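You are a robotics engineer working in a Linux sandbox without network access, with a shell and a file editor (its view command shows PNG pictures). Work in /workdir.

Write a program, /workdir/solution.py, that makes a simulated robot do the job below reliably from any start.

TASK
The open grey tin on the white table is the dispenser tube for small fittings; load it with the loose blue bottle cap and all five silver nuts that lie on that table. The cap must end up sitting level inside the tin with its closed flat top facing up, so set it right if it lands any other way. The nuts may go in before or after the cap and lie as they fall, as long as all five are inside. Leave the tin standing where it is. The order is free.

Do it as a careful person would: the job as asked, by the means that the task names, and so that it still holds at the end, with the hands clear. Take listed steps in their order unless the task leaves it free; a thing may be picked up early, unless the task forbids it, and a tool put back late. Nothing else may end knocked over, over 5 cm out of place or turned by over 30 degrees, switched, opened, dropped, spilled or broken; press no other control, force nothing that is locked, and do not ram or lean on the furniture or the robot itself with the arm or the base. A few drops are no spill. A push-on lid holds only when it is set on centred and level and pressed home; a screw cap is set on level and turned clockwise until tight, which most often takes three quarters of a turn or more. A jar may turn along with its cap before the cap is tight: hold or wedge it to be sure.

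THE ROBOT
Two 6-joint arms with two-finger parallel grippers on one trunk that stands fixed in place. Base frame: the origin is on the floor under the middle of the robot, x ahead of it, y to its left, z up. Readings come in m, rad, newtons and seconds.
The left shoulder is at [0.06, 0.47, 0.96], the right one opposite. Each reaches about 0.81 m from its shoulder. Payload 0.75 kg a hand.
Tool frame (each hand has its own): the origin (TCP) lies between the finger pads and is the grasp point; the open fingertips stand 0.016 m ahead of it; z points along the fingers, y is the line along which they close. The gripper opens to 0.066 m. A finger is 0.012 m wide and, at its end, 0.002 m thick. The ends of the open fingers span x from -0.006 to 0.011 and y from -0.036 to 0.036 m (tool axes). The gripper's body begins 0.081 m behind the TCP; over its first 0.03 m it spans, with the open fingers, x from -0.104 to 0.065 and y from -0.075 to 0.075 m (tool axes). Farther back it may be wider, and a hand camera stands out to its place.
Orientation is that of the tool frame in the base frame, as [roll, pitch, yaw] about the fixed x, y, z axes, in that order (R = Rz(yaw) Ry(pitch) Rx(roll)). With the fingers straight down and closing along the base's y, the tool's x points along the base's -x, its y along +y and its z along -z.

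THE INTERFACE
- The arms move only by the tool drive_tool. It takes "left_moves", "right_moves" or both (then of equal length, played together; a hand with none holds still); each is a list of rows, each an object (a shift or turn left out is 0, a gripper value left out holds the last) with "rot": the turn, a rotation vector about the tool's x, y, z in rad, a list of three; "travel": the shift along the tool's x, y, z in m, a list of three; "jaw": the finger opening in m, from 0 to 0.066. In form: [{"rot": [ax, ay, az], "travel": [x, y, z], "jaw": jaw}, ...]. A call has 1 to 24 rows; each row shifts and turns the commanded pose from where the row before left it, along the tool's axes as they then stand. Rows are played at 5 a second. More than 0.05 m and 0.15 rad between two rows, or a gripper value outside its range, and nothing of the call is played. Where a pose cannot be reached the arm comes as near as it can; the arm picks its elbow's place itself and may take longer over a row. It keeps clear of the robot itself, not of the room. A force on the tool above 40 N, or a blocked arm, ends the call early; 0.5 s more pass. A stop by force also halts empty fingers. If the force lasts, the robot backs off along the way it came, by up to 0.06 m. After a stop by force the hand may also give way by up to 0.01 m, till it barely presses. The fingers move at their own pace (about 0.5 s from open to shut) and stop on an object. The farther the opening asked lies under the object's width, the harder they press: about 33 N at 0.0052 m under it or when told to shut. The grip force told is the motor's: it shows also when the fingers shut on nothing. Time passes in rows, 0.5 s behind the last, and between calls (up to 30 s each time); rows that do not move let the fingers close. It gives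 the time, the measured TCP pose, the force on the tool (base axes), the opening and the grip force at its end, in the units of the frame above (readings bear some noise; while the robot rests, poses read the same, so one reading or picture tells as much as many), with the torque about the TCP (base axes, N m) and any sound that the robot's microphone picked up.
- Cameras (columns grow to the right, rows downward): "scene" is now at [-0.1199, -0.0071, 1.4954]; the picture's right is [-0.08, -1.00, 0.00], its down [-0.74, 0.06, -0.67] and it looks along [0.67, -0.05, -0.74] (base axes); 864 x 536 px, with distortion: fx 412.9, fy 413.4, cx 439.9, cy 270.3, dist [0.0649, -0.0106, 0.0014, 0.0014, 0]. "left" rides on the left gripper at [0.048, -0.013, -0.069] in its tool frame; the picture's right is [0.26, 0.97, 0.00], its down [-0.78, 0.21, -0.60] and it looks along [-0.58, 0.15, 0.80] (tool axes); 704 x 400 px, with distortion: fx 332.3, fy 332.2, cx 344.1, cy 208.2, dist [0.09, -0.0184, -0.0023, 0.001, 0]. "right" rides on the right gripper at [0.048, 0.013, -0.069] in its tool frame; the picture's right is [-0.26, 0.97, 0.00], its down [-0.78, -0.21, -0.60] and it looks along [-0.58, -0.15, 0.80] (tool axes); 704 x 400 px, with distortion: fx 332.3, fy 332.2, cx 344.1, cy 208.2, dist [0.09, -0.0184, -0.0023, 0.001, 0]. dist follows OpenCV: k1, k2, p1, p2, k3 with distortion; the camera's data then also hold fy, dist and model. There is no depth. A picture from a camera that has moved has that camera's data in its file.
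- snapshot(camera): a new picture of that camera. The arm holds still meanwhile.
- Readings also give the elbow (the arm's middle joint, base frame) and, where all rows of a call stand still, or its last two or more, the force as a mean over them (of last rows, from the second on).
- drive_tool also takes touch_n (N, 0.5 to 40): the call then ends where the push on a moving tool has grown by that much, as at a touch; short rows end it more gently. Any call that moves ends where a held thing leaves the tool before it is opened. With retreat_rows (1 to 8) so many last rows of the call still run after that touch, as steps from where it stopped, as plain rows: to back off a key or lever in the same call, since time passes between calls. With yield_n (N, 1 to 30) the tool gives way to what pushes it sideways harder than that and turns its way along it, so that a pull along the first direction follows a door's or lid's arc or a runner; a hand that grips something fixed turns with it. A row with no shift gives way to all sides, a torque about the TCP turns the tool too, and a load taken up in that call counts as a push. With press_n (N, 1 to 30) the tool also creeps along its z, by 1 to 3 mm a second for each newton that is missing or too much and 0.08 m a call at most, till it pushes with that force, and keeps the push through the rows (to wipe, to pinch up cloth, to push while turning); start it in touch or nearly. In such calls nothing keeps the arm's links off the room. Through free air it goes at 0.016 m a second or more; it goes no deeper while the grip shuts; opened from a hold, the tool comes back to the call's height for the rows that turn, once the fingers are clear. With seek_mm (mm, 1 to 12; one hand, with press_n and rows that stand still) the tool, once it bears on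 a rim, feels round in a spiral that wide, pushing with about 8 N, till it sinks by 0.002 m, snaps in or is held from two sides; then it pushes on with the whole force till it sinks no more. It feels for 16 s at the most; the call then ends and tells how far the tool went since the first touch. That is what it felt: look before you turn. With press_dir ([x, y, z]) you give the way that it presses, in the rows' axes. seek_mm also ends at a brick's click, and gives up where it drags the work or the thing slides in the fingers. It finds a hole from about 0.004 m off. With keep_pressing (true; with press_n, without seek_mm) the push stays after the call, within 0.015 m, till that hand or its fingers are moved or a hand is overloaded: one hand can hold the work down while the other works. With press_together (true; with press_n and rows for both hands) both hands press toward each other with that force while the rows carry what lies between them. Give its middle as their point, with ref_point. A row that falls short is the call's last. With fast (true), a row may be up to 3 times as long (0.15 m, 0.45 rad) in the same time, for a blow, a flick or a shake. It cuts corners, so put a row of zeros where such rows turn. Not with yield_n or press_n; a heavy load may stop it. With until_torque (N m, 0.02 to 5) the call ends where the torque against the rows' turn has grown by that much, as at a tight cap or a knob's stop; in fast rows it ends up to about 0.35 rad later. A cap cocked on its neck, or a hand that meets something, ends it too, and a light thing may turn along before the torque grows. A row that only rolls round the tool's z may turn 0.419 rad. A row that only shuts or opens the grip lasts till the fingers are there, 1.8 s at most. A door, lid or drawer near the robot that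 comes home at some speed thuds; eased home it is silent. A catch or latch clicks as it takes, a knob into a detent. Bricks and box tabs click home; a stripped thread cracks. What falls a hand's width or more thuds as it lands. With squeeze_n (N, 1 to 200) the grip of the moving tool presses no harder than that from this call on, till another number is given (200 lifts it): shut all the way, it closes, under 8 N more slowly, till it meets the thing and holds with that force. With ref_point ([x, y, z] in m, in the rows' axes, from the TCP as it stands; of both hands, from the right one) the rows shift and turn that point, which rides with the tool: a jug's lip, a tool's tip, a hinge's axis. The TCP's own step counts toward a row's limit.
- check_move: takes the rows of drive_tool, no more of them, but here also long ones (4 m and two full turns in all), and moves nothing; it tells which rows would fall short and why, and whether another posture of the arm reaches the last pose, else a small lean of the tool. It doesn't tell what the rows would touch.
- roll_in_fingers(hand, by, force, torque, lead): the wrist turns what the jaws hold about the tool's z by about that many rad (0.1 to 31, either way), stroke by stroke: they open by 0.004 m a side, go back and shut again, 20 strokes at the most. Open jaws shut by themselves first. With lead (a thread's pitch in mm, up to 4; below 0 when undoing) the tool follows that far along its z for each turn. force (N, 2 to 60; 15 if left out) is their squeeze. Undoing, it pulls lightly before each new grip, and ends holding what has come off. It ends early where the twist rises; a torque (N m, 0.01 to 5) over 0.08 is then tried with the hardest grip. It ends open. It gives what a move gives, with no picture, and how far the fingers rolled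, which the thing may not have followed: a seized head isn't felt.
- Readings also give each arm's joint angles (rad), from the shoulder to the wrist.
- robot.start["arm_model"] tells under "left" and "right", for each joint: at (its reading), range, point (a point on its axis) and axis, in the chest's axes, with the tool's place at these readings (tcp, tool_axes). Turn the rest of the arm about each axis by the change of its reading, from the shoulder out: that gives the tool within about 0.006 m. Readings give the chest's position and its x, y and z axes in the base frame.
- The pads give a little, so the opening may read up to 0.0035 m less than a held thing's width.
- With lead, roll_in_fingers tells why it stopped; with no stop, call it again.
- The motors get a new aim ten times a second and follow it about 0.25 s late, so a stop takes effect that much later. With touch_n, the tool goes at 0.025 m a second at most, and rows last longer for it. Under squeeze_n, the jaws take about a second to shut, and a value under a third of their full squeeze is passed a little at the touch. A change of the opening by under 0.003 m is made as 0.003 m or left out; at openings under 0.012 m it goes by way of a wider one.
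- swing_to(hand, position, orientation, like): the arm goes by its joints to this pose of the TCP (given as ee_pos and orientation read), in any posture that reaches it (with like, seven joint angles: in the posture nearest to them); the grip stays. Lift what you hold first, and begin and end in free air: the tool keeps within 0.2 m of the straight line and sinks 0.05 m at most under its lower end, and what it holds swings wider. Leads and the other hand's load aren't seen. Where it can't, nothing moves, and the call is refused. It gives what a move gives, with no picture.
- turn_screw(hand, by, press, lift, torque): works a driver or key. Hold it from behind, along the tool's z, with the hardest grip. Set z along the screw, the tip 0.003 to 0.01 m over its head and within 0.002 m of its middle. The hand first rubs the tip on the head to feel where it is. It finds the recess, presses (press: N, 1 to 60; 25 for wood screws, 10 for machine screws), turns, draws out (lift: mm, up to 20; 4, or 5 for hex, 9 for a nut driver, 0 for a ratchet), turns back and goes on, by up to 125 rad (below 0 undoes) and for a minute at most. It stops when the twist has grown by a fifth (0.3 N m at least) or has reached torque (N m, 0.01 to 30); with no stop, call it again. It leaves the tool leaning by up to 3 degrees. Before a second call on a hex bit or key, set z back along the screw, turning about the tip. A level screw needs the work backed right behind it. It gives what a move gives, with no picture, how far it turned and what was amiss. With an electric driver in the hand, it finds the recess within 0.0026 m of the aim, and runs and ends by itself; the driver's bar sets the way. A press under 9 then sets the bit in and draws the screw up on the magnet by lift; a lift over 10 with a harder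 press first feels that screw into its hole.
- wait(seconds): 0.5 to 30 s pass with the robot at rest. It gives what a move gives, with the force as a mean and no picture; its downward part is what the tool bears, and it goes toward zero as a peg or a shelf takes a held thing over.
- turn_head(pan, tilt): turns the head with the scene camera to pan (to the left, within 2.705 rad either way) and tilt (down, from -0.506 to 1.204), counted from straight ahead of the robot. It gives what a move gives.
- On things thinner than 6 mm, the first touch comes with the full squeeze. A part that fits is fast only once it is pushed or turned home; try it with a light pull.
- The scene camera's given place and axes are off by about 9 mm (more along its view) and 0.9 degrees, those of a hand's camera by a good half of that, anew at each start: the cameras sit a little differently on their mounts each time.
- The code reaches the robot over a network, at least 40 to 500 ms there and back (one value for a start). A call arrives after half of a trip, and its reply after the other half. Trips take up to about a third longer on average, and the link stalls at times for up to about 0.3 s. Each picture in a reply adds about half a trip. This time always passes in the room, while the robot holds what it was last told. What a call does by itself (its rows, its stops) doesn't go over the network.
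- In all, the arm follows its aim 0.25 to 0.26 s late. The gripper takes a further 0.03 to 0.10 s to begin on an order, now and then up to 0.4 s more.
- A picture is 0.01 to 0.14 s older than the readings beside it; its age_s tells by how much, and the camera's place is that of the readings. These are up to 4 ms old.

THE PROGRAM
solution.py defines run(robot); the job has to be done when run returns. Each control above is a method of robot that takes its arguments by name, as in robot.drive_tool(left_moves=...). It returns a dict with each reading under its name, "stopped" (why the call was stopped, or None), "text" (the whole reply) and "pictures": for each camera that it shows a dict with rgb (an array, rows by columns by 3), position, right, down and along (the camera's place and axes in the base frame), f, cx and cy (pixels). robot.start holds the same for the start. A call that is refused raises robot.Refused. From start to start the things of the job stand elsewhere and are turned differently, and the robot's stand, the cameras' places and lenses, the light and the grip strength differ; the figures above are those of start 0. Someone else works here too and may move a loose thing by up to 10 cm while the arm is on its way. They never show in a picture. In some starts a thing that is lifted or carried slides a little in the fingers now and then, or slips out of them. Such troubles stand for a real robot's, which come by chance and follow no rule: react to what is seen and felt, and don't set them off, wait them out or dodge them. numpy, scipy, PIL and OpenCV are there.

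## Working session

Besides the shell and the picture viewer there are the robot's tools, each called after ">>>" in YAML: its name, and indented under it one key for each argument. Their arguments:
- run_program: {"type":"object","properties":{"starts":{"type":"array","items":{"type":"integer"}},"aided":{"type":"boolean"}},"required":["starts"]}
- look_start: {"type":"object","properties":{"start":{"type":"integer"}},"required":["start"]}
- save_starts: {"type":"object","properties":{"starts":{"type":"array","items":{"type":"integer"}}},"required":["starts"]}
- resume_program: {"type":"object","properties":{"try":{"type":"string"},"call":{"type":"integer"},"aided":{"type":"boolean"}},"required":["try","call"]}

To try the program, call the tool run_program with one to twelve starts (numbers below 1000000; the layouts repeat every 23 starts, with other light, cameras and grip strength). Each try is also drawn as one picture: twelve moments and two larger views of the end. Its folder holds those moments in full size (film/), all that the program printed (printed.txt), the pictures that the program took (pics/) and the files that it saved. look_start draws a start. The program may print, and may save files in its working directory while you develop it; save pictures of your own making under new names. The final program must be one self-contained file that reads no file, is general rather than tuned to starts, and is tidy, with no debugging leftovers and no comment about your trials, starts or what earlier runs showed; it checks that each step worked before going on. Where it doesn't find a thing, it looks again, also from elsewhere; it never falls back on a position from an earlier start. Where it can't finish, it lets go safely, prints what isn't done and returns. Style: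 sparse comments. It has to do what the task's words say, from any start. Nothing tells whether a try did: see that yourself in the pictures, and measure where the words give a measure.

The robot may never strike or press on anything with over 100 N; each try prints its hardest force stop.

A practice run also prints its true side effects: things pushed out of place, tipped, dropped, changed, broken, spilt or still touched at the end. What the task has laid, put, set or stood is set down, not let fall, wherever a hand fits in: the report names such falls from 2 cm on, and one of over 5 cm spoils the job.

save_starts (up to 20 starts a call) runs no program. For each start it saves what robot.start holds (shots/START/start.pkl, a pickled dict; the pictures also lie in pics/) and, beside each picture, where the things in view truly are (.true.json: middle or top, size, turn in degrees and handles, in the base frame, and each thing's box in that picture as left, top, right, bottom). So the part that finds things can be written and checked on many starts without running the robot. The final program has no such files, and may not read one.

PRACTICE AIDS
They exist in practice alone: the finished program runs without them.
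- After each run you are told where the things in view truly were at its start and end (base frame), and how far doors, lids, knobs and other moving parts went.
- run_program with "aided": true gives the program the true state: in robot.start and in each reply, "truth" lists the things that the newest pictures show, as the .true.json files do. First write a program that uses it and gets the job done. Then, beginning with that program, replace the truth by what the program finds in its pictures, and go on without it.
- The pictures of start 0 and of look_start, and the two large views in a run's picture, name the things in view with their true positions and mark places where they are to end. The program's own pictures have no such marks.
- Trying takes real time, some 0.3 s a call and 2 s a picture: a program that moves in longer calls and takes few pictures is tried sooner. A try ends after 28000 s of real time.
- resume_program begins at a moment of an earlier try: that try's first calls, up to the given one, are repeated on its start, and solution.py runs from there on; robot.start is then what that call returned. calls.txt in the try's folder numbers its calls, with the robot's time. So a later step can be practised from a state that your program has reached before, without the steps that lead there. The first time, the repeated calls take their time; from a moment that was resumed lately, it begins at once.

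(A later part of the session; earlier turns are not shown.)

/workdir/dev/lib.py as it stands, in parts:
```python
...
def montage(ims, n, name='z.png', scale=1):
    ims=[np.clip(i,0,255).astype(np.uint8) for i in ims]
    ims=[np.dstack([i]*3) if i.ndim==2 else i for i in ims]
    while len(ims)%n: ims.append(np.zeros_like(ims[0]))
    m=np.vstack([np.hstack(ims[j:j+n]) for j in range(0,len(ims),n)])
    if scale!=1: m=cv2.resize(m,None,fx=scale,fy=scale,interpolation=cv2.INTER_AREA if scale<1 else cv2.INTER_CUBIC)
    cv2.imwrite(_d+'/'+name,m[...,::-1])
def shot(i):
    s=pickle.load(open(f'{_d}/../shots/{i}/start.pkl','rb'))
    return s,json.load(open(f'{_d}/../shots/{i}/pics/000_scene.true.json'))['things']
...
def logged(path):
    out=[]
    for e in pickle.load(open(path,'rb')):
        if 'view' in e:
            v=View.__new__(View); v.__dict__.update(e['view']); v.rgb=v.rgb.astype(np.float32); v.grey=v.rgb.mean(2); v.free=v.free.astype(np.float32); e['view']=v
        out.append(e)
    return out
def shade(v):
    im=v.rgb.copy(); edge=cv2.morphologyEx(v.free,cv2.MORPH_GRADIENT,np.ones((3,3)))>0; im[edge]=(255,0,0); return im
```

```bash
cd /workdir/dev; cat src/6_plan.py src/7_job.py; cat drv_log.py lib.py; ls /workdir/runs
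```

```text
# ---------------------------------------------------------------- planning

APPROACH = 0.045
CAP_GRIP, CAP_SQUEEZE = 0.008, 20
NUT_DROP = TIN_FLOOR + CAP_H + 0.011
TWISTS = np.array([0, -0.6, 0.6, -1.2, 1.2, -1.8, 1.8, -2.3, 2.3, -2.75, 2.75])


def gap_to(points, foot, radius, height):
    """The points' least distance from a cylinder that stands on its foot."""
    side, over = apart(points, foot) - radius, points[:, 2] - foot[2] - height
    return np.where((side > 0) & (over > 0), np.hypot(side, over), np.maximum(side, over)).min()


def leaning(arm, target, lean, twist):
    """Fingers leaning away from the arm's shoulder, and twisted about their own length."""
    return hand_axes(arm.azimuth(target), lean) @ turn(-twist * UP)


def cheapest(options):
    return min(options, key=lambda option: option[0], default=(np.inf, None))


def vantage(arm, target, distance, slant=0.0, tin=None):
    """A pose from which the camera sees the target between the fingertips, at about that slant."""
    options = []
    for twist in TWISTS:
        for lean in np.radians(np.arange(-25, 46, 5)):
            axes = leaning(arm, target, lean, twist)
            ray = axes @ unit(TIP - arm.mount.pos)
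            pose = Pose(target - distance * ray - axes @ arm.mount.pos, axes)
            farther = max(CRUISE - arm.points(pose)[:, 2].min(), 0) / max(-ray[2], 0.1)
            pose = pose.shifted(-farther * ray)
            sight = target - np.linspace(0, 0.2, 40)[:, None] * ray
            hidden = tin is not None and gap_to(sight, tin, TIN_R, TIN_H) < 0.02
            if arm.reaches(pose):
                options.append((abs(np.arccos(-ray[2]) - slant) + 0.2 * abs(twist) + 2 * farther + hidden, pose))
    return cheapest(options)[1]


def way_in(arm, tin, axes, jaw, load, floor):
    """How low the load gets in the tin, and the poses that sink it there, centred in the mouth."""
    cloud, body = np.concatenate([finger_points(jaw), load]) @ axes.T, BODY @ axes.T
    lowest, path = cloud[:, 2].min(), []
    for level in np.arange(TIN_H - 0.004, floor - 1e-6, -0.001):
        z = TABLE + level - lowest
        inside = cloud[cloud[:, 2] + z < TABLE + TIN_H + 0.001, :2]
        centre, radius = cv2.minEnclosingCircle(1000 * inside.astype(np.float32))
        pose = Pose(at_height(tin[:2] - np.array(centre) / 1000, z), axes)
        if radius / 1000 > TIN_BORE - 0.0025 or gap_to(body + pose.pos, tin, TIN_R, TIN_H) < 0.005:
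            break
        if not path and not arm.reaches(pose):
            break
        path.append(pose)
    path = path[::-8][::-1]
    if not path or not all(map(arm.reaches, path)):
        return np.inf, None
    return path[-1].pos[2] + lowest - TABLE, path


def delivery(arm, tin, kind, load, pitch):
    """The cheapest way into the tin. The cap keeps the pitch it was taken with, so that it goes in level."""
    options = []
    if kind == "cap":
        for twist in TWISTS:
            axes = hand_axes(arm.azimuth(tin) + twist, pitch)
            height, path = way_in(arm, tin, axes, 2 * CAP_R + 0.004, load, TIN_FLOOR)
            options.append((height + 0.001 * abs(twist), path))
    else:
        for lean in np.radians(np.arange(0, 51, 2.5)):
            height, path = way_in(arm, tin, leaning(arm, tin, lean, 0), NUT_FLATS + 0.008, load, NUT_DROP)
            options.append((height + 0.001 * lean, path))
            if path:
                break
    return cheapest(options)


@dataclass
class Grasp:
    """A way to take a thing: the fingertips go to `offset` from its middle, opened by `jaw`."""
    axes: np.ndarray
    pitch: float
    offset: np.ndarray
    jaw: float
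    width: float

    def pose(self, thing):
        return Pose(thing.pos + self.offset - self.axes @ TIP, self.axes)

    def load(self, thing):
        return self.pose(thing).inverse().place(thing.points())


def grasps_of(arm, thing):
    for pitch in np.radians(np.arange(-40, 46, 5)):
        if thing.kind == "nut":
            rise = 0.005 * abs(np.sin(pitch)) + 0.0005 - NUT_H / 2
            for yaw in thing.yaw + np.radians(np.arange(30, 360, 60)):
                yield Grasp(hand_axes(yaw, pitch), pitch, rise * UP, 0.034, NUT_FLATS)
        else:
            for twist in TWISTS:
                axes = hand_axes(arm.azimuth(thing.pos) + twist, pitch)
                yield Grasp(axes, pitch, (CAP_H / 2 - CAP_GRIP) * UP, JAW_MAX, 2 * CAP_R)


def clearance(pose, jaw, tin, others):
    """How far the hand keeps from the tin, the table and the other things on its last stretch."""
    fingers, body = pose.place(finger_points(jaw)), pose.place(BODY)
    hand = np.concatenate([fingers, body])
    hand = np.concatenate([hand - d * pose.axes[:, 2] for d in (0, APPROACH / 2, APPROACH)])
    gaps = [gap_to(hand, tin, TIN_R, TIN_H) - 0.002, body[:, 2].min() - TABLE - 0.008]
    for other in others:
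        radius, height = other.size
        gaps.append(gap_to(hand, at_height(other.pos, TABLE), radius, 2 * radius if other.lie == "side" else height))
    return min(gaps)


def grasp_options(arm, thing, tin, others):
    """Grasps within reach and clear of everything else, each with a cost."""
    options = []
    for grasp in grasps_of(arm, thing):
        pose = grasp.pose(thing)
        if not (arm.reaches(pose) and arm.reaches(pose.back(APPROACH))):
            continue
        gap = clearance(pose, grasp.jaw, tin, others)
        if gap > 0.002:
            twist = arm.joints(arm.as_read(pose))[5]
            options.append((abs(grasp.pitch) + 0.08 * abs(twist) + 60 * max(0.012 - gap, 0), grasp))
    return options


# ---------------------------------------------------------------- the job

class Job:
    def __init__(self, robot):
        self.robot = robot
        self.arms = [Arm(robot, "left"), Arm(robot, "right")]
        self.tin = self.cap = None
        self.nuts = []
        self.cap_seated = False
        self.loaded = 0

    def tin_points(self):
        return self.tin + TIN_H / 2 * UP + disc_points(TIN_R, TIN_H)

    def others(self, thing):
        return [other for other in [self.cap, *self.nuts] if other is not None and other is not thing]

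    def survey(self):
        """Maps the table with the head camera."""
        for arm in self.arms:
            arm.park()
        view = View(self.robot.snapshot(camera="scene")["pictures"]["scene"])
        found = find_tin(view, AREA, [0.01, 0.01, 0.012, 0.003, 0.003])
        if not found:
            raise Trouble("the tin is not in sight")
        foot, height, _ = found
        self.tin = foot if self.tin is None else self.tin
        view = view.moved(at_height(self.tin - foot, height)).without([self.tin_points()])
        if not self.cap_seated:
            found = find_cap(view, AREA, lies=["flat"])
            self.cap = found and Thing("cap", found[0].pos)
        self.nuts = nut_spots(view, AREA)[:NUTS - self.loaded + 2]
        note('survey', self.tin, self.cap, [(n.pos[:2], round(n.score, 3)) for n in self.nuts])

    def use(self, arm):
        """Clears the other arm away and, the first time, calibrates this one on its fingers and the tin."""
        for other in self.arms:
            if other is not arm:
                other.park()
        if arm.calibrated:
            return
        arm.travel(vantage(arm, self.tin + TIN_H / 2 * UP, 0.24, slant=0.7), JAW_MAX)
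        mount = find_mount(arm.look(), arm.width, arm.given_mount)
        if mount is None:
            raise Trouble("the fingertips don't show")
        arm.mount = mount
        found = find_tin(arm.look(), square(self.tin, 0.07), [0.02, 0.02, 0.015, 0.06, 0.06])
        if not found:
            raise Trouble("the tin is not where it stood")
        foot, height, lean = found
        arm.correct(at_height(self.tin - foot, height), lean)
        arm.calibrated = True
        note('calibrated', arm.side, arm.shift * 1000, np.degrees(turn_of(arm.lean)))

    def inspect(self, arm, place):
        """Looks at a place on the table and brings the map up to date with what shows there."""
        self.use(arm)
        arm.travel(vantage(arm, place, 0.2, tin=self.tin), JAW_MAX)
        view = arm.look().without([self.tin_points()])
        area = square(place, 0.13)
        found = [find_nut(view, spot.pos, 0.006) for spot in nut_spots(view, area)]
        nuts = [nut for nut, _ in filter(None, found)]
        self.nuts = nuts + [old for old in self.nuts if apart(old.pos, place) > 0.02
                            and all(apart(old.pos, nut.pos) > 0.025 for nut in nuts)]
        if not self.cap_seated:
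            found = find_cap(view, area)
            if found or (self.cap and apart(self.cap.pos, place) < 0.02):
                self.cap = found and found[0]
        note('inspect', arm.side, place, [n.pos[:2] for n in nuts], self.cap)

    def plan(self, arm, thing):
        """The cost of loading a thing with this arm, and the grasp for it."""
        options, heights = [], {}
        for cost, grasp in grasp_options(arm, thing, self.tin, self.others(thing)):
            pitch = grasp.pitch if thing.kind == "cap" else None
            if pitch not in heights:
                heights[pitch] = delivery(arm, self.tin, thing.kind, grasp.load(thing), pitch)[0]
            options.append((cost + 40 * heights[pitch], grasp))
        return cheapest(options)

    def refine(self, arm, thing):
        view = arm.look().without([self.tin_points()])
        if thing.kind == "cap":
            found = find_cap(view, square(thing.pos, 0.015), lies=[thing.lie])
        else:
            found = find_nut(view, thing.pos, 0.012)
        if not found:
            raise Trouble(f"the {thing.kind} is not where it lay")
        note('  refine', (found[0].pos - thing.pos) * 1000, 'dz %.1f' % (found[1] * 1000), '%.2f' % found[0].score)
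        thing.pos = found[0].pos
        arm.correct(found[1] * UP)

    def pick(self, arm, thing, grasp):
        arm.travel(grasp.pose(thing).back(APPROACH), grasp.jaw, within=0.004)
        for gap in (0.018, 0.0):
            self.refine(arm, thing)
            arm.move(grasp.pose(thing).back(gap))
        note('  at', (arm.pose.place(TIP) - grasp.pose(thing).place(TIP)) * 1000)
        arm.set_jaw(0.0, squeeze_n=CAP_SQUEEZE if thing.kind == "cap" else 200)
        note('  grip', arm.width)
        if not -0.005 < arm.width - grasp.width < 0.004:
            raise Trouble(f"the grip missed the {thing.kind}")
        arm.load = arm.pose.inverse().place(thing.points())

    def deliver(self, arm, thing, grasp):
        height, path = delivery(arm, self.tin, thing.kind, arm.load, grasp.pitch)
        note('  deliver', arm.side, 'height %.0f' % (height * 1000), 'lean %.0f' % np.degrees(np.arccos(-path[0].axes[2, 2])))
        arm.travel(arm.eased(path[0].shifted(0.02 * UP)), within=0.004)
        found = find_tin(arm.look(), square(self.tin, 0.02), [0.005, 0.005, 0.004, 0.005, 0.005])
        if found:
            foot, height, _ = found
            note('  tin', (foot - self.tin) * 1000, 'dz %.1f' % (height * 1000))
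            arm.correct(at_height(self.tin - foot, height))
        else:
            note('  NO TIN')
        arm.follow(arm.line(arm.pose, path[0], 0.012) + path[1:-1])
        arm.settle(path[-2], 0.002)
        arm.move(path[-1])
        note('  at', (arm.pose.place(TIP) - path[-1].place(TIP)) * 1000, arm.width)
        arm.look()
        if arm.width < grasp.width - 0.006:
            raise Trouble(f"the {thing.kind} slipped")
        arm.set_jaw(grasp.width + (0.004 if thing.kind == "cap" else 0.008))
        arm.load = np.zeros((0, 3))
        arm.look()
        arm.set_jaw(0.01)
        arm.move(arm.raised(arm.pose), within=0.02)

    def load(self, thing):
        arm = min(self.arms, key=lambda arm: self.plan(arm, thing)[0] + apart(arm.shoulder, thing.pos))
        self.inspect(arm, thing.pos)
        near = [t for t in [self.cap, *self.nuts] if t and t.kind == thing.kind and t.lie and apart(t.pos, thing.pos) < 0.03]
        if not near:
            return
        thing = min(near, key=lambda t: apart(t.pos, thing.pos))
        cost, grasp = self.plan(arm, thing)
        if grasp is None or cost == np.inf:
            raise Trouble("no grasp")
        note(' pick', arm.side, thing.kind, thing.pos, 'pitch %.0f cost %.2f' % (np.degrees(grasp.pitch), cost))
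        self.pick(arm, thing, grasp)
        if thing.kind == "cap":
            self.cap = None
        else:
            self.nuts.remove(thing)
        self.deliver(arm, thing, grasp)
        if thing.kind == "cap":
            self.cap_seated = True
            arm.travel(vantage(arm, self.tin + 0.05 * UP, 0.18), JAW_MAX)
            view = arm.look().through(self.tin + TIN_H * UP + TIN_BORE * spokes(48))
            note('  in tin', find_cap(view, square(self.tin, 0.05), TABLE + TIN_FLOOR))
        else:
            self.loaded += 1

    def work(self):
        for _ in range(14):
            try:
                if self.tin is None or (not self.cap_seated and not self.cap) or (self.loaded < NUTS and not self.nuts):
                    self.survey()
                elif not self.cap_seated:
                    self.load(self.cap)
                elif self.loaded < NUTS:
                    self.load(max(self.nuts, key=lambda nut: nut.score))
                else:
                    break
            except Trouble as trouble:
                note('TROUBLE', trouble)
                for arm in self.arms:
                    arm.load = np.zeros((0, 3))
                self.nuts = []
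                self.cap = None
        for arm in self.arms:
            arm.park()


def run(robot):
    Job(robot).work()


import pickle, traceback, sys
LOG = []
np.set_printoptions(precision=3, suppress=True, linewidth=250)
def note(*a):
    with open('log.txt', 'a') as f: print(*a, file=f)
_look = Arm.look
def look(arm):
    v = _look(arm); w = copy.copy(v); w.rgb = v.rgb.astype(np.uint8); w.grey = None; w.free = v.free.astype(np.uint8)
    f = sys._getframe(1); job = f.f_locals.get('self')
    LOG.append(dict(tag=f.f_code.co_name, side=arm.side, view=vars(w), pose=vars(arm.pose), width=arm.width, mount=vars(arm.mount),
                    load=arm.load, tin=getattr(job, 'tin', None), truth=TRUTH[0], thing=vars(f.f_locals['thing']).copy() if 'thing' in f.f_locals else None))
    return v
Arm.look = look
TRUTH = [None]
class Spy:
    def __init__(s, robot): s._r = robot; s.start = robot.start; s.Refused = robot.Refused; s.n = 0
    def __getattr__(s, name):
        def call(**k):
            r = getattr(s._r, name)(**k); s.n += 1
            if name == 'snapshot': TRUTH[0] = r.get('truth')
            if r.get('stopped'): note('   [call %d] stopped:' % s.n, r['stopped'])
            if name == 'drive_tool' and 'sound' in r['text'].lower(): note('   [call %d]' % s.n, [l for l in r['text'].split('\n') if 'sound' in l.lower()])
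            return r
        return call
_run = run
def run(robot):
    try: _run(Spy(robot))
    finally: pickle.dump(LOG, open('log.pkl', 'wb'))
import glob,os
_d=os.path.dirname(os.path.abspath(__file__))
for _f in sorted(glob.glob(_d+'/src/[0-9]*.py')):
    exec(compile(open(_f).read(),_f,'exec'))
import pickle,json
def montage(ims, n, name='z.png', scale=1):
    ims=[np.clip(i,0,255).astype(np.uint8) for i in ims]
    ims=[np.dstack([i]*3) if i.ndim==2 else i for i in ims]
    while len(ims)%n: ims.append(np.zeros_like(ims[0]))
    m=np.vstack([np.hstack(ims[j:j+n]) for j in range(0,len(ims),n)])
    if scale!=1: m=cv2.resize(m,None,fx=scale,fy=scale,interpolation=cv2.INTER_AREA if scale<1 else cv2.INTER_CUBIC)
    cv2.imwrite(_d+'/'+name,m[...,::-1])
def shot(i):
    s=pickle.load(open(f'{_d}/../shots/{i}/start.pkl','rb'))
    return s,json.load(open(f'{_d}/../shots/{i}/pics/000_scene.true.json'))['things']
np.set_printoptions(precision=1,suppress=True,linewidth=200)
def logged(path):
    out=[]
    for e in pickle.load(open(path,'rb')):
        if 'view' in e:
            v=View.__new__(View); v.__dict__.update(e['view']); v.rgb=v.rgb.astype(np.float32); v.grey=v.rgb.mean(2); v.free=v.free.astype(np.float32); e['view']=v
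        out.append(e)
    return out
def shade(v):
    im=v.rgb.copy(); edge=cv2.morphologyEx(v.free,cv2.MORPH_GRADIENT,np.ones((3,3)))>0; im[edge]=(255,0,0); return im
003_start0
004_start0
005_start0
005_start3
005_start9
006_start0
007_start0
007_start3
008_start1
008_start13
008_start16
008_start2
008_start4
008_start5
009_start0
009_start3
```

```bash
cd /workdir/runs; ls 009_start3; cat 009_start3/log.txt; cat 009_start3/printed.txt; cat 009_start0/log.txt; cd ../dev; cat > t1.py <<'E'
from lib import *
L=logged('../runs/009_start3/log.pkl')
print([(i,e['tag']) for i,e in enumerate(L)])
ims=[shade(e['view']) for e in L if e['tag'] in('deliver','load')]
montage(ims[:12],3,scale=0.75)
E
python t1.py
```

```text
calls.txt
film
film.png
log.pkl
log.txt
pics
printed.txt
solution.py
survey [0.375 0.016 0.92 ] Thing(kind='cap', pos=array([0.485, 0.171, 0.933]), lie=None, yaw=0.0, score=0.0) [(array([ 0.413, -0.116]), np.float64(0.09)), (array([0.426, 0.12 ]), np.float64(0.084)), (array([0.392, 0.197]), np.float64(0.082)), (array([ 0.511, -0.2  ]), np.float64(0.065)), (array([ 0.537, -0.074]), np.float64(0.062)), (array([0.421, 0.324]), np.float64(0.023)), (array([0.342, 0.194]), np.float64(0.022))]
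calibrated left [-9.457 -2.99   4.004] [-1.916  0.724  0.   ]
inspect left [0.485 0.171 0.933] [array([0.42 , 0.117])] Thing(kind='cap', pos=array([0.48 , 0.167, 0.933]), lie='flat', yaw=np.float64(0.0), score=np.float64(0.9560929048679605))
 pick left cap [0.48  0.167 0.933] pitch 15 cost 1.46
  refine [ 0.334 -1.093  0.   ] dz 0.4 0.98
  refine [ 0.846 -0.258  0.   ] dz -0.5 0.99
  at [-0.293  1.337  0.289]
  grip 0.0458
  deliver left height 34 lean 15
  tin [-1.476  0.087  0.   ] dz -1.6
  at [-0.151 -1.025  0.576] 0.0458
  in tin None
inspect left [0.42  0.117 0.924] [array([0.424, 0.117]), array([0.391, 0.195])] None
 pick left nut [0.424 0.117 0.924] pitch 0 cost 1.66
  refine [-0.279 -0.209  0.   ] dz -2.6 1.00
  refine [ 0.195 -0.349  0.   ] dz -0.4 0.99
  at [ 0.253 -0.192  0.021]
  grip 0.0154
  deliver left height 41 lean 15
  tin [0.013 0.032 0.   ] dz 3.0
  at [-1.136 -0.786  3.081] 0.0154
inspect left [0.391 0.195 0.924] [array([0.391, 0.194])] None
 pick left nut [0.391 0.194 0.924] pitch 0 cost 1.67
  refine [-0.415  0.142  0.   ] dz -3.2 1.00
  refine [ 0.8   -0.344  0.   ] dz -0.0 0.88
  at [-0.308  1.24   0.642]
  grip 0.0154
  deliver left height 41 lean 15
  tin [ 0.127 -0.202  0.   ] dz 3.4
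  at [-0.961  0.158 -1.743] 0.0154
calibrated right [-6.453  3.801 -1.027] [-0.749 -0.309  0.   ]
inspect right [ 0.413 -0.116  0.924] [array([ 0.412, -0.114]), array([ 0.539, -0.078])] None
 pick right nut [ 0.412 -0.114  0.924] pitch 0 cost 1.67
  refine [-2.602  1.645  0.   ] dz -2.0 0.94
  refine [-0.691 -0.097  0.   ] dz 1.2 0.73
  at [0.767 0.177 0.923]
  grip 0.0154
  deliver right height 41 lean 20
  tin [-1.849  3.34   0.   ] dz 1.2
  at [ 0.365 -0.284 -0.248] 0.0154
inspect right [ 0.539 -0.078  0.924] [array([ 0.505, -0.196]), array([ 0.536, -0.072])] None
 pick right nut [ 0.536 -0.072  0.924] pitch 25 cost 2.12
TROUBLE the nut is not where it lay
survey [0.375 0.016 0.92 ] None [(array([ 0.471, -0.071]), np.float64(0.082)), (array([ 0.511, -0.2  ]), np.float64(0.072)), (array([0.422, 0.324]), np.float64(0.024)), (array([0.342, 0.194]), np.float64(0.021))]
inspect right [ 0.471 -0.071  0.924] [array([ 0.504, -0.2  ]), array([ 0.47 , -0.068])] None
 pick right nut [ 0.47  -0.068  0.924] pitch 15 cost 1.98
  refine [ 1.048 -4.864  0.   ] dz -2.1 0.98
  refine [-0.105 -0.184  0.   ] dz 0.2 0.98
  at [-0.399  0.427  1.422]
  grip 0.0154
  deliver right height 41 lean 20
  tin [-0.185 -0.066  0.   ] dz 2.0
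  at [-0.884 -0.311  0.989] 0.0154
inspect right [ 0.504 -0.2    0.924] [array([ 0.511, -0.203])] None
 pick right nut [ 0.511 -0.203  0.924] pitch 0 cost 1.72
  refine [-2.242  2.875  0.   ] dz -2.2 0.98
  refine [-0.402 -0.05   0.   ] dz 0.6 0.98
  at [ 0.166 -0.661 -1.647]
  grip 0.0154
  deliver right height 41 lean 20
  tin [ 0.181 -0.037  0.   ] dz 1.5
  at [-0.365 -0.026 -1.378] 0.0154
survey [ 0.405 -0.029  0.92 ] Thing(kind='cap', pos=array([0.537, 0.101, 0.933]), lie=None, yaw=0.0, score=0.0) [(array([ 0.34 , -0.135]), np.float64(0.139)), (array([0.367, 0.172]), np.float64(0.108)), (array([ 0.587, -0.195]), np.float64(0.102)), (array([ 0.597, -0.16 ]), np.float64(0.092)), (array([0.536, 0.171]), np.float64(0.09)), (array([0.773, 0.187]), np.float64(0.036)), (array([0.428, 0.327]), np.float64(0.027))]
calibrated left [-0.112 -0.731  3.026] [ 0.24  -2.382  0.   ]
inspect left [0.537 0.101 0.933] [array([0.533, 0.164])] Thing(kind='cap', pos=array([0.531, 0.094, 0.933]), lie='flat', yaw=np.float64(0.0), score=np.float64(0.9504353650368386))
 pick left cap [0.531 0.094 0.933] pitch 30 cost 2.01
  refine [2.234 1.457 0.   ] dz 1.5 0.96
  refine [-0.047  0.412  0.   ] dz -0.6 0.98
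  at [-0.911  1.175 -0.919]
  grip 0.0455
  deliver left height 37 lean 30
  tin [2.267 1.018 0.   ] dz -1.9
  at [ 1.53  -0.19  -0.622] 0.0455
  in tin None
inspect left [0.533 0.164 0.924] [array([0.528, 0.161])] None
 pick left nut [0.528 0.161 0.924] pitch 10 cost 1.87
  refine [0.724 2.528 0.   ] dz -1.3 1.00
  refine [-0.331  0.466  0.   ] dz -0.6 1.00
  at [ 1.035  0.748 -0.54 ]
  grip 0.0155
  deliver left height 41 lean 28
  tin [0.023 0.179 0.   ] dz 1.3
  at [ 0.615 -0.213  0.058] 0.0155
calibrated right [ 4.785 10.458  2.22 ] [ 0.005 -0.595  0.   ]
inspect right [ 0.34  -0.135  0.924] [array([ 0.335, -0.133])] None
 pick right nut [ 0.335 -0.133  0.924] pitch 0 cost 1.66
  refine [ 1.261 -1.875  0.   ] dz -3.7 1.00
  refine [ 0.496 -0.33   0.   ] dz 0.1 1.00
  at [-1.223  1.499 -0.02 ]
  grip 0.0155
  deliver right height 41 lean 12
  tin [ 2.594 -1.331  0.   ] dz 1.3
  at [-0.111 -0.19  -1.045] 0.0155
inspect left [0.367 0.172 0.924] [array([0.363, 0.167])] None
 pick left nut [0.363 0.167 0.924] pitch 0 cost 1.69
  refine [-0.63   1.627  0.   ] dz -4.2 0.99
  refine [0.233 0.417 0.   ] dz -0.3 0.97
  at [ 0.277  0.018 -1.545]
  grip 0.0155
  deliver left height 41 lean 28
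  tin [0.184 0.02  0.   ] dz 4.8
  at [-0.629  1.363 -0.178] 0.0155
inspect right [ 0.587 -0.195  0.924] [array([ 0.579, -0.193]), array([ 0.587, -0.158])] None
 pick right nut [ 0.579 -0.193  0.924] pitch 15 cost 2.15
  refine [-2.389 -2.345  0.   ] dz -0.5 1.00
  refine [ 0.509 -0.725  0.   ] dz 0.4 0.99
  at [ 0.733  1.451 -0.863]
  grip 0.0153
  deliver right height 41 lean 12
  tin [-0.096 -0.219  0.   ] dz -0.1
  at [-0.685 -0.359 -0.048] 0.0153
inspect right [ 0.587 -0.158  0.924] [array([ 0.585, -0.158])] None
 pick right nut [ 0.585 -0.158  0.924] pitch 20 cost 2.02
  refine [ 0.819 -3.196  0.   ] dz 0.7 0.99
  refine [ 0.426 -0.748  0.   ] dz -0.0 0.99
  at [-0.544 -0.239 -0.754]
  grip 0.0153
  deliver right height 41 lean 12
  tin [-0.012  0.119  0.   ] dz -0.5
  at [ 0.603 -0.179  0.659] 0.0153
[(0, 'use'), (1, 'use'), (2, 'inspect'), (3, 'refine'), (4, 'refine'), (5, 'deliver'), (6, 'deliver'), (7, 'deliver'), (8, 'load'), (9, 'inspect'), (10, 'refine'), (11, 'refine'), (12, 'deliver'), (13, 'deliver'), (14, 'deliver'), (15, 'inspect'), (16, 'refine'), (17, 'refine'), (18, 'deliver'), (19, 'deliver'), (20, 'deliver'), (21, 'use'), (22, 'use'), (23, 'inspect'), (24, 'refine'), (25, 'refine'), (26, 'deliver'), (27, 'deliver'), (28, 'deliver'), (29, 'inspect'), (30, 'refine'), (31, 'inspect'), (32, 'refine'), (33, 'refine'), (34, 'deliver'), (35, 'deliver'), (36, 'deliver'), (37, 'inspect'), (38, 'refine'), (39, 'refine'), (40, 'deliver'), (41, 'deliver'), (42, 'deliver')]
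```

View /workdir/dev/z.png

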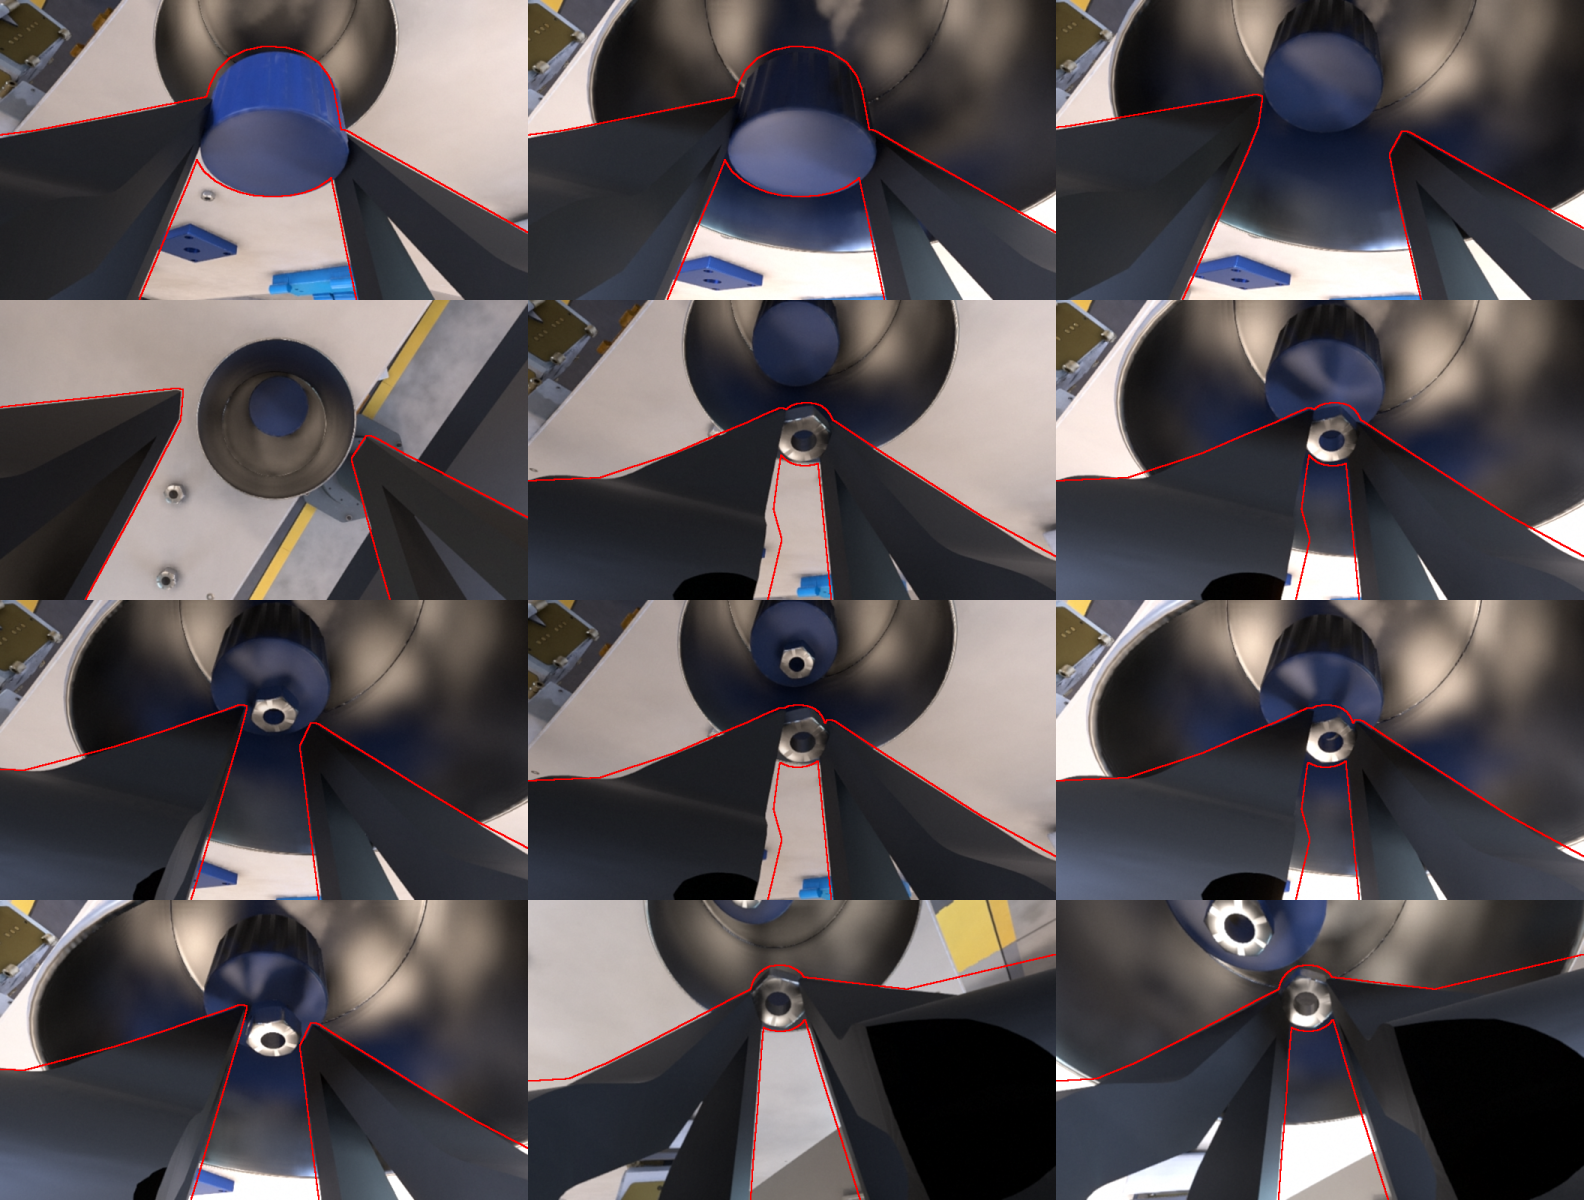

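```bash
cd /workdir/dev; cat > t1.py <<'E'
from lib import *
s,t=shot(4)
print([k for k in s.keys()])
for k in s:
    if 'head' in k: print(k,s[k])
for x in t: print(x)
np.set_printoptions(precision=3)
for i in range(0,40,4): 
    s,t=shot(i); print(i,[s[k] for k in s if 'head' in k])
ims=[shot(i)[0]['pictures']['scene']['rgb'] for i in (4,7,16,10)]
montage(ims,2)
E
python t1.py
```

```text
['stopped', 'text', 'time', 'left_ee_pos', 'left_orientation', 'left_ft_force', 'left_moment', 'left_grip_width', 'left_grip_force', 'left_joint angles', 'left_elbow', 'right_ee_pos', 'right_orientation', 'right_ft_force', 'right_moment', 'right_grip_width', 'right_grip_force', 'right_joint angles', 'right_elbow', 'chest position', 'chest axes', 'head pan, tilt', 'pictures', 'arm_model']
head pan, tilt [-0.188, 0.798]
{'name': 'cap', 'centre': [0.49, 0.035, 0.933], 'size': [0.047, 0.047, 0.026], 'yaw': -90.0, 'tilt': 0, 'foot_top_z': [0.92, 0.946], 'box': [354, 247, 379, 271]}
{'name': 'tin', 'top': [0.359, -0.109, 0.924], 'size': [0.068, 0.068], 'yaw': 3.0}
{'name': 'nut', 'centre': [0.372, 0.122, 0.924], 'size': [0.019, 0.016, 0.008], 'yaw': -137.0, 'tilt': 0, 'foot_top_z': [0.92, 0.928], 'box': [318, 306, 329, 316]}
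{'name': 'spares tin', 'centre': [0.359, -0.109, 0.96], 'size': [0.096, 0.096, 0.08], 'yaw': 3.0, 'tilt': 0, 'foot_top_z': [0.92, 1.0], 'box': [419, 252, 472, 318]}
{'name': 'nut', 'centre': [0.529, -0.19, 0.924], 'size': [0.019, 0.016, 0.008], 'yaw': 128.0, 'tilt': 0, 'foot_top_z': [0.92, 0.928], 'box': [461, 233, 470, 240]}
{'name': 'nut', 'centre': [0.401, -0.241, 0.924], 'size': [0.019, 0.016, 0.008], 'yaw': -138.0, 'tilt': 0, 'foot_top_z': [0.92, 0.928], 'box': [501, 269, 509, 277]}
{'name': 'nut', 'centre': [0.341, -0.012, 0.924], 'size': [0.019, 0.016, 0.008], 'yaw': 36.0, 'tilt': 0, 'foot_top_z': [0.92, 0.928], 'box': [392, 307, 402, 318]}
{'name': 'nut', 'centre': [0.563, -0.336, 0.924], 'size': [0.019, 0.016, 0.008], 'yaw': -153.0, 'tilt': 0, 'foot_top_z': [0.92, 0.928], 'box': [518, 216, 527, 223]}
0 [[-0.082, 0.838]]
4 [[-0.188, 0.798]]
8 [[0.157, 0.75]]
12 [[-0.155, 0.927]]
16 [[-0.024, 0.59]]
20 [[0.129, 0.717]]
24 [[-0.211, 0.819]]
28 [[0.066, 0.822]]
32 [[-0.026, 0.77]]
36 [[0.11, 0.731]]
```

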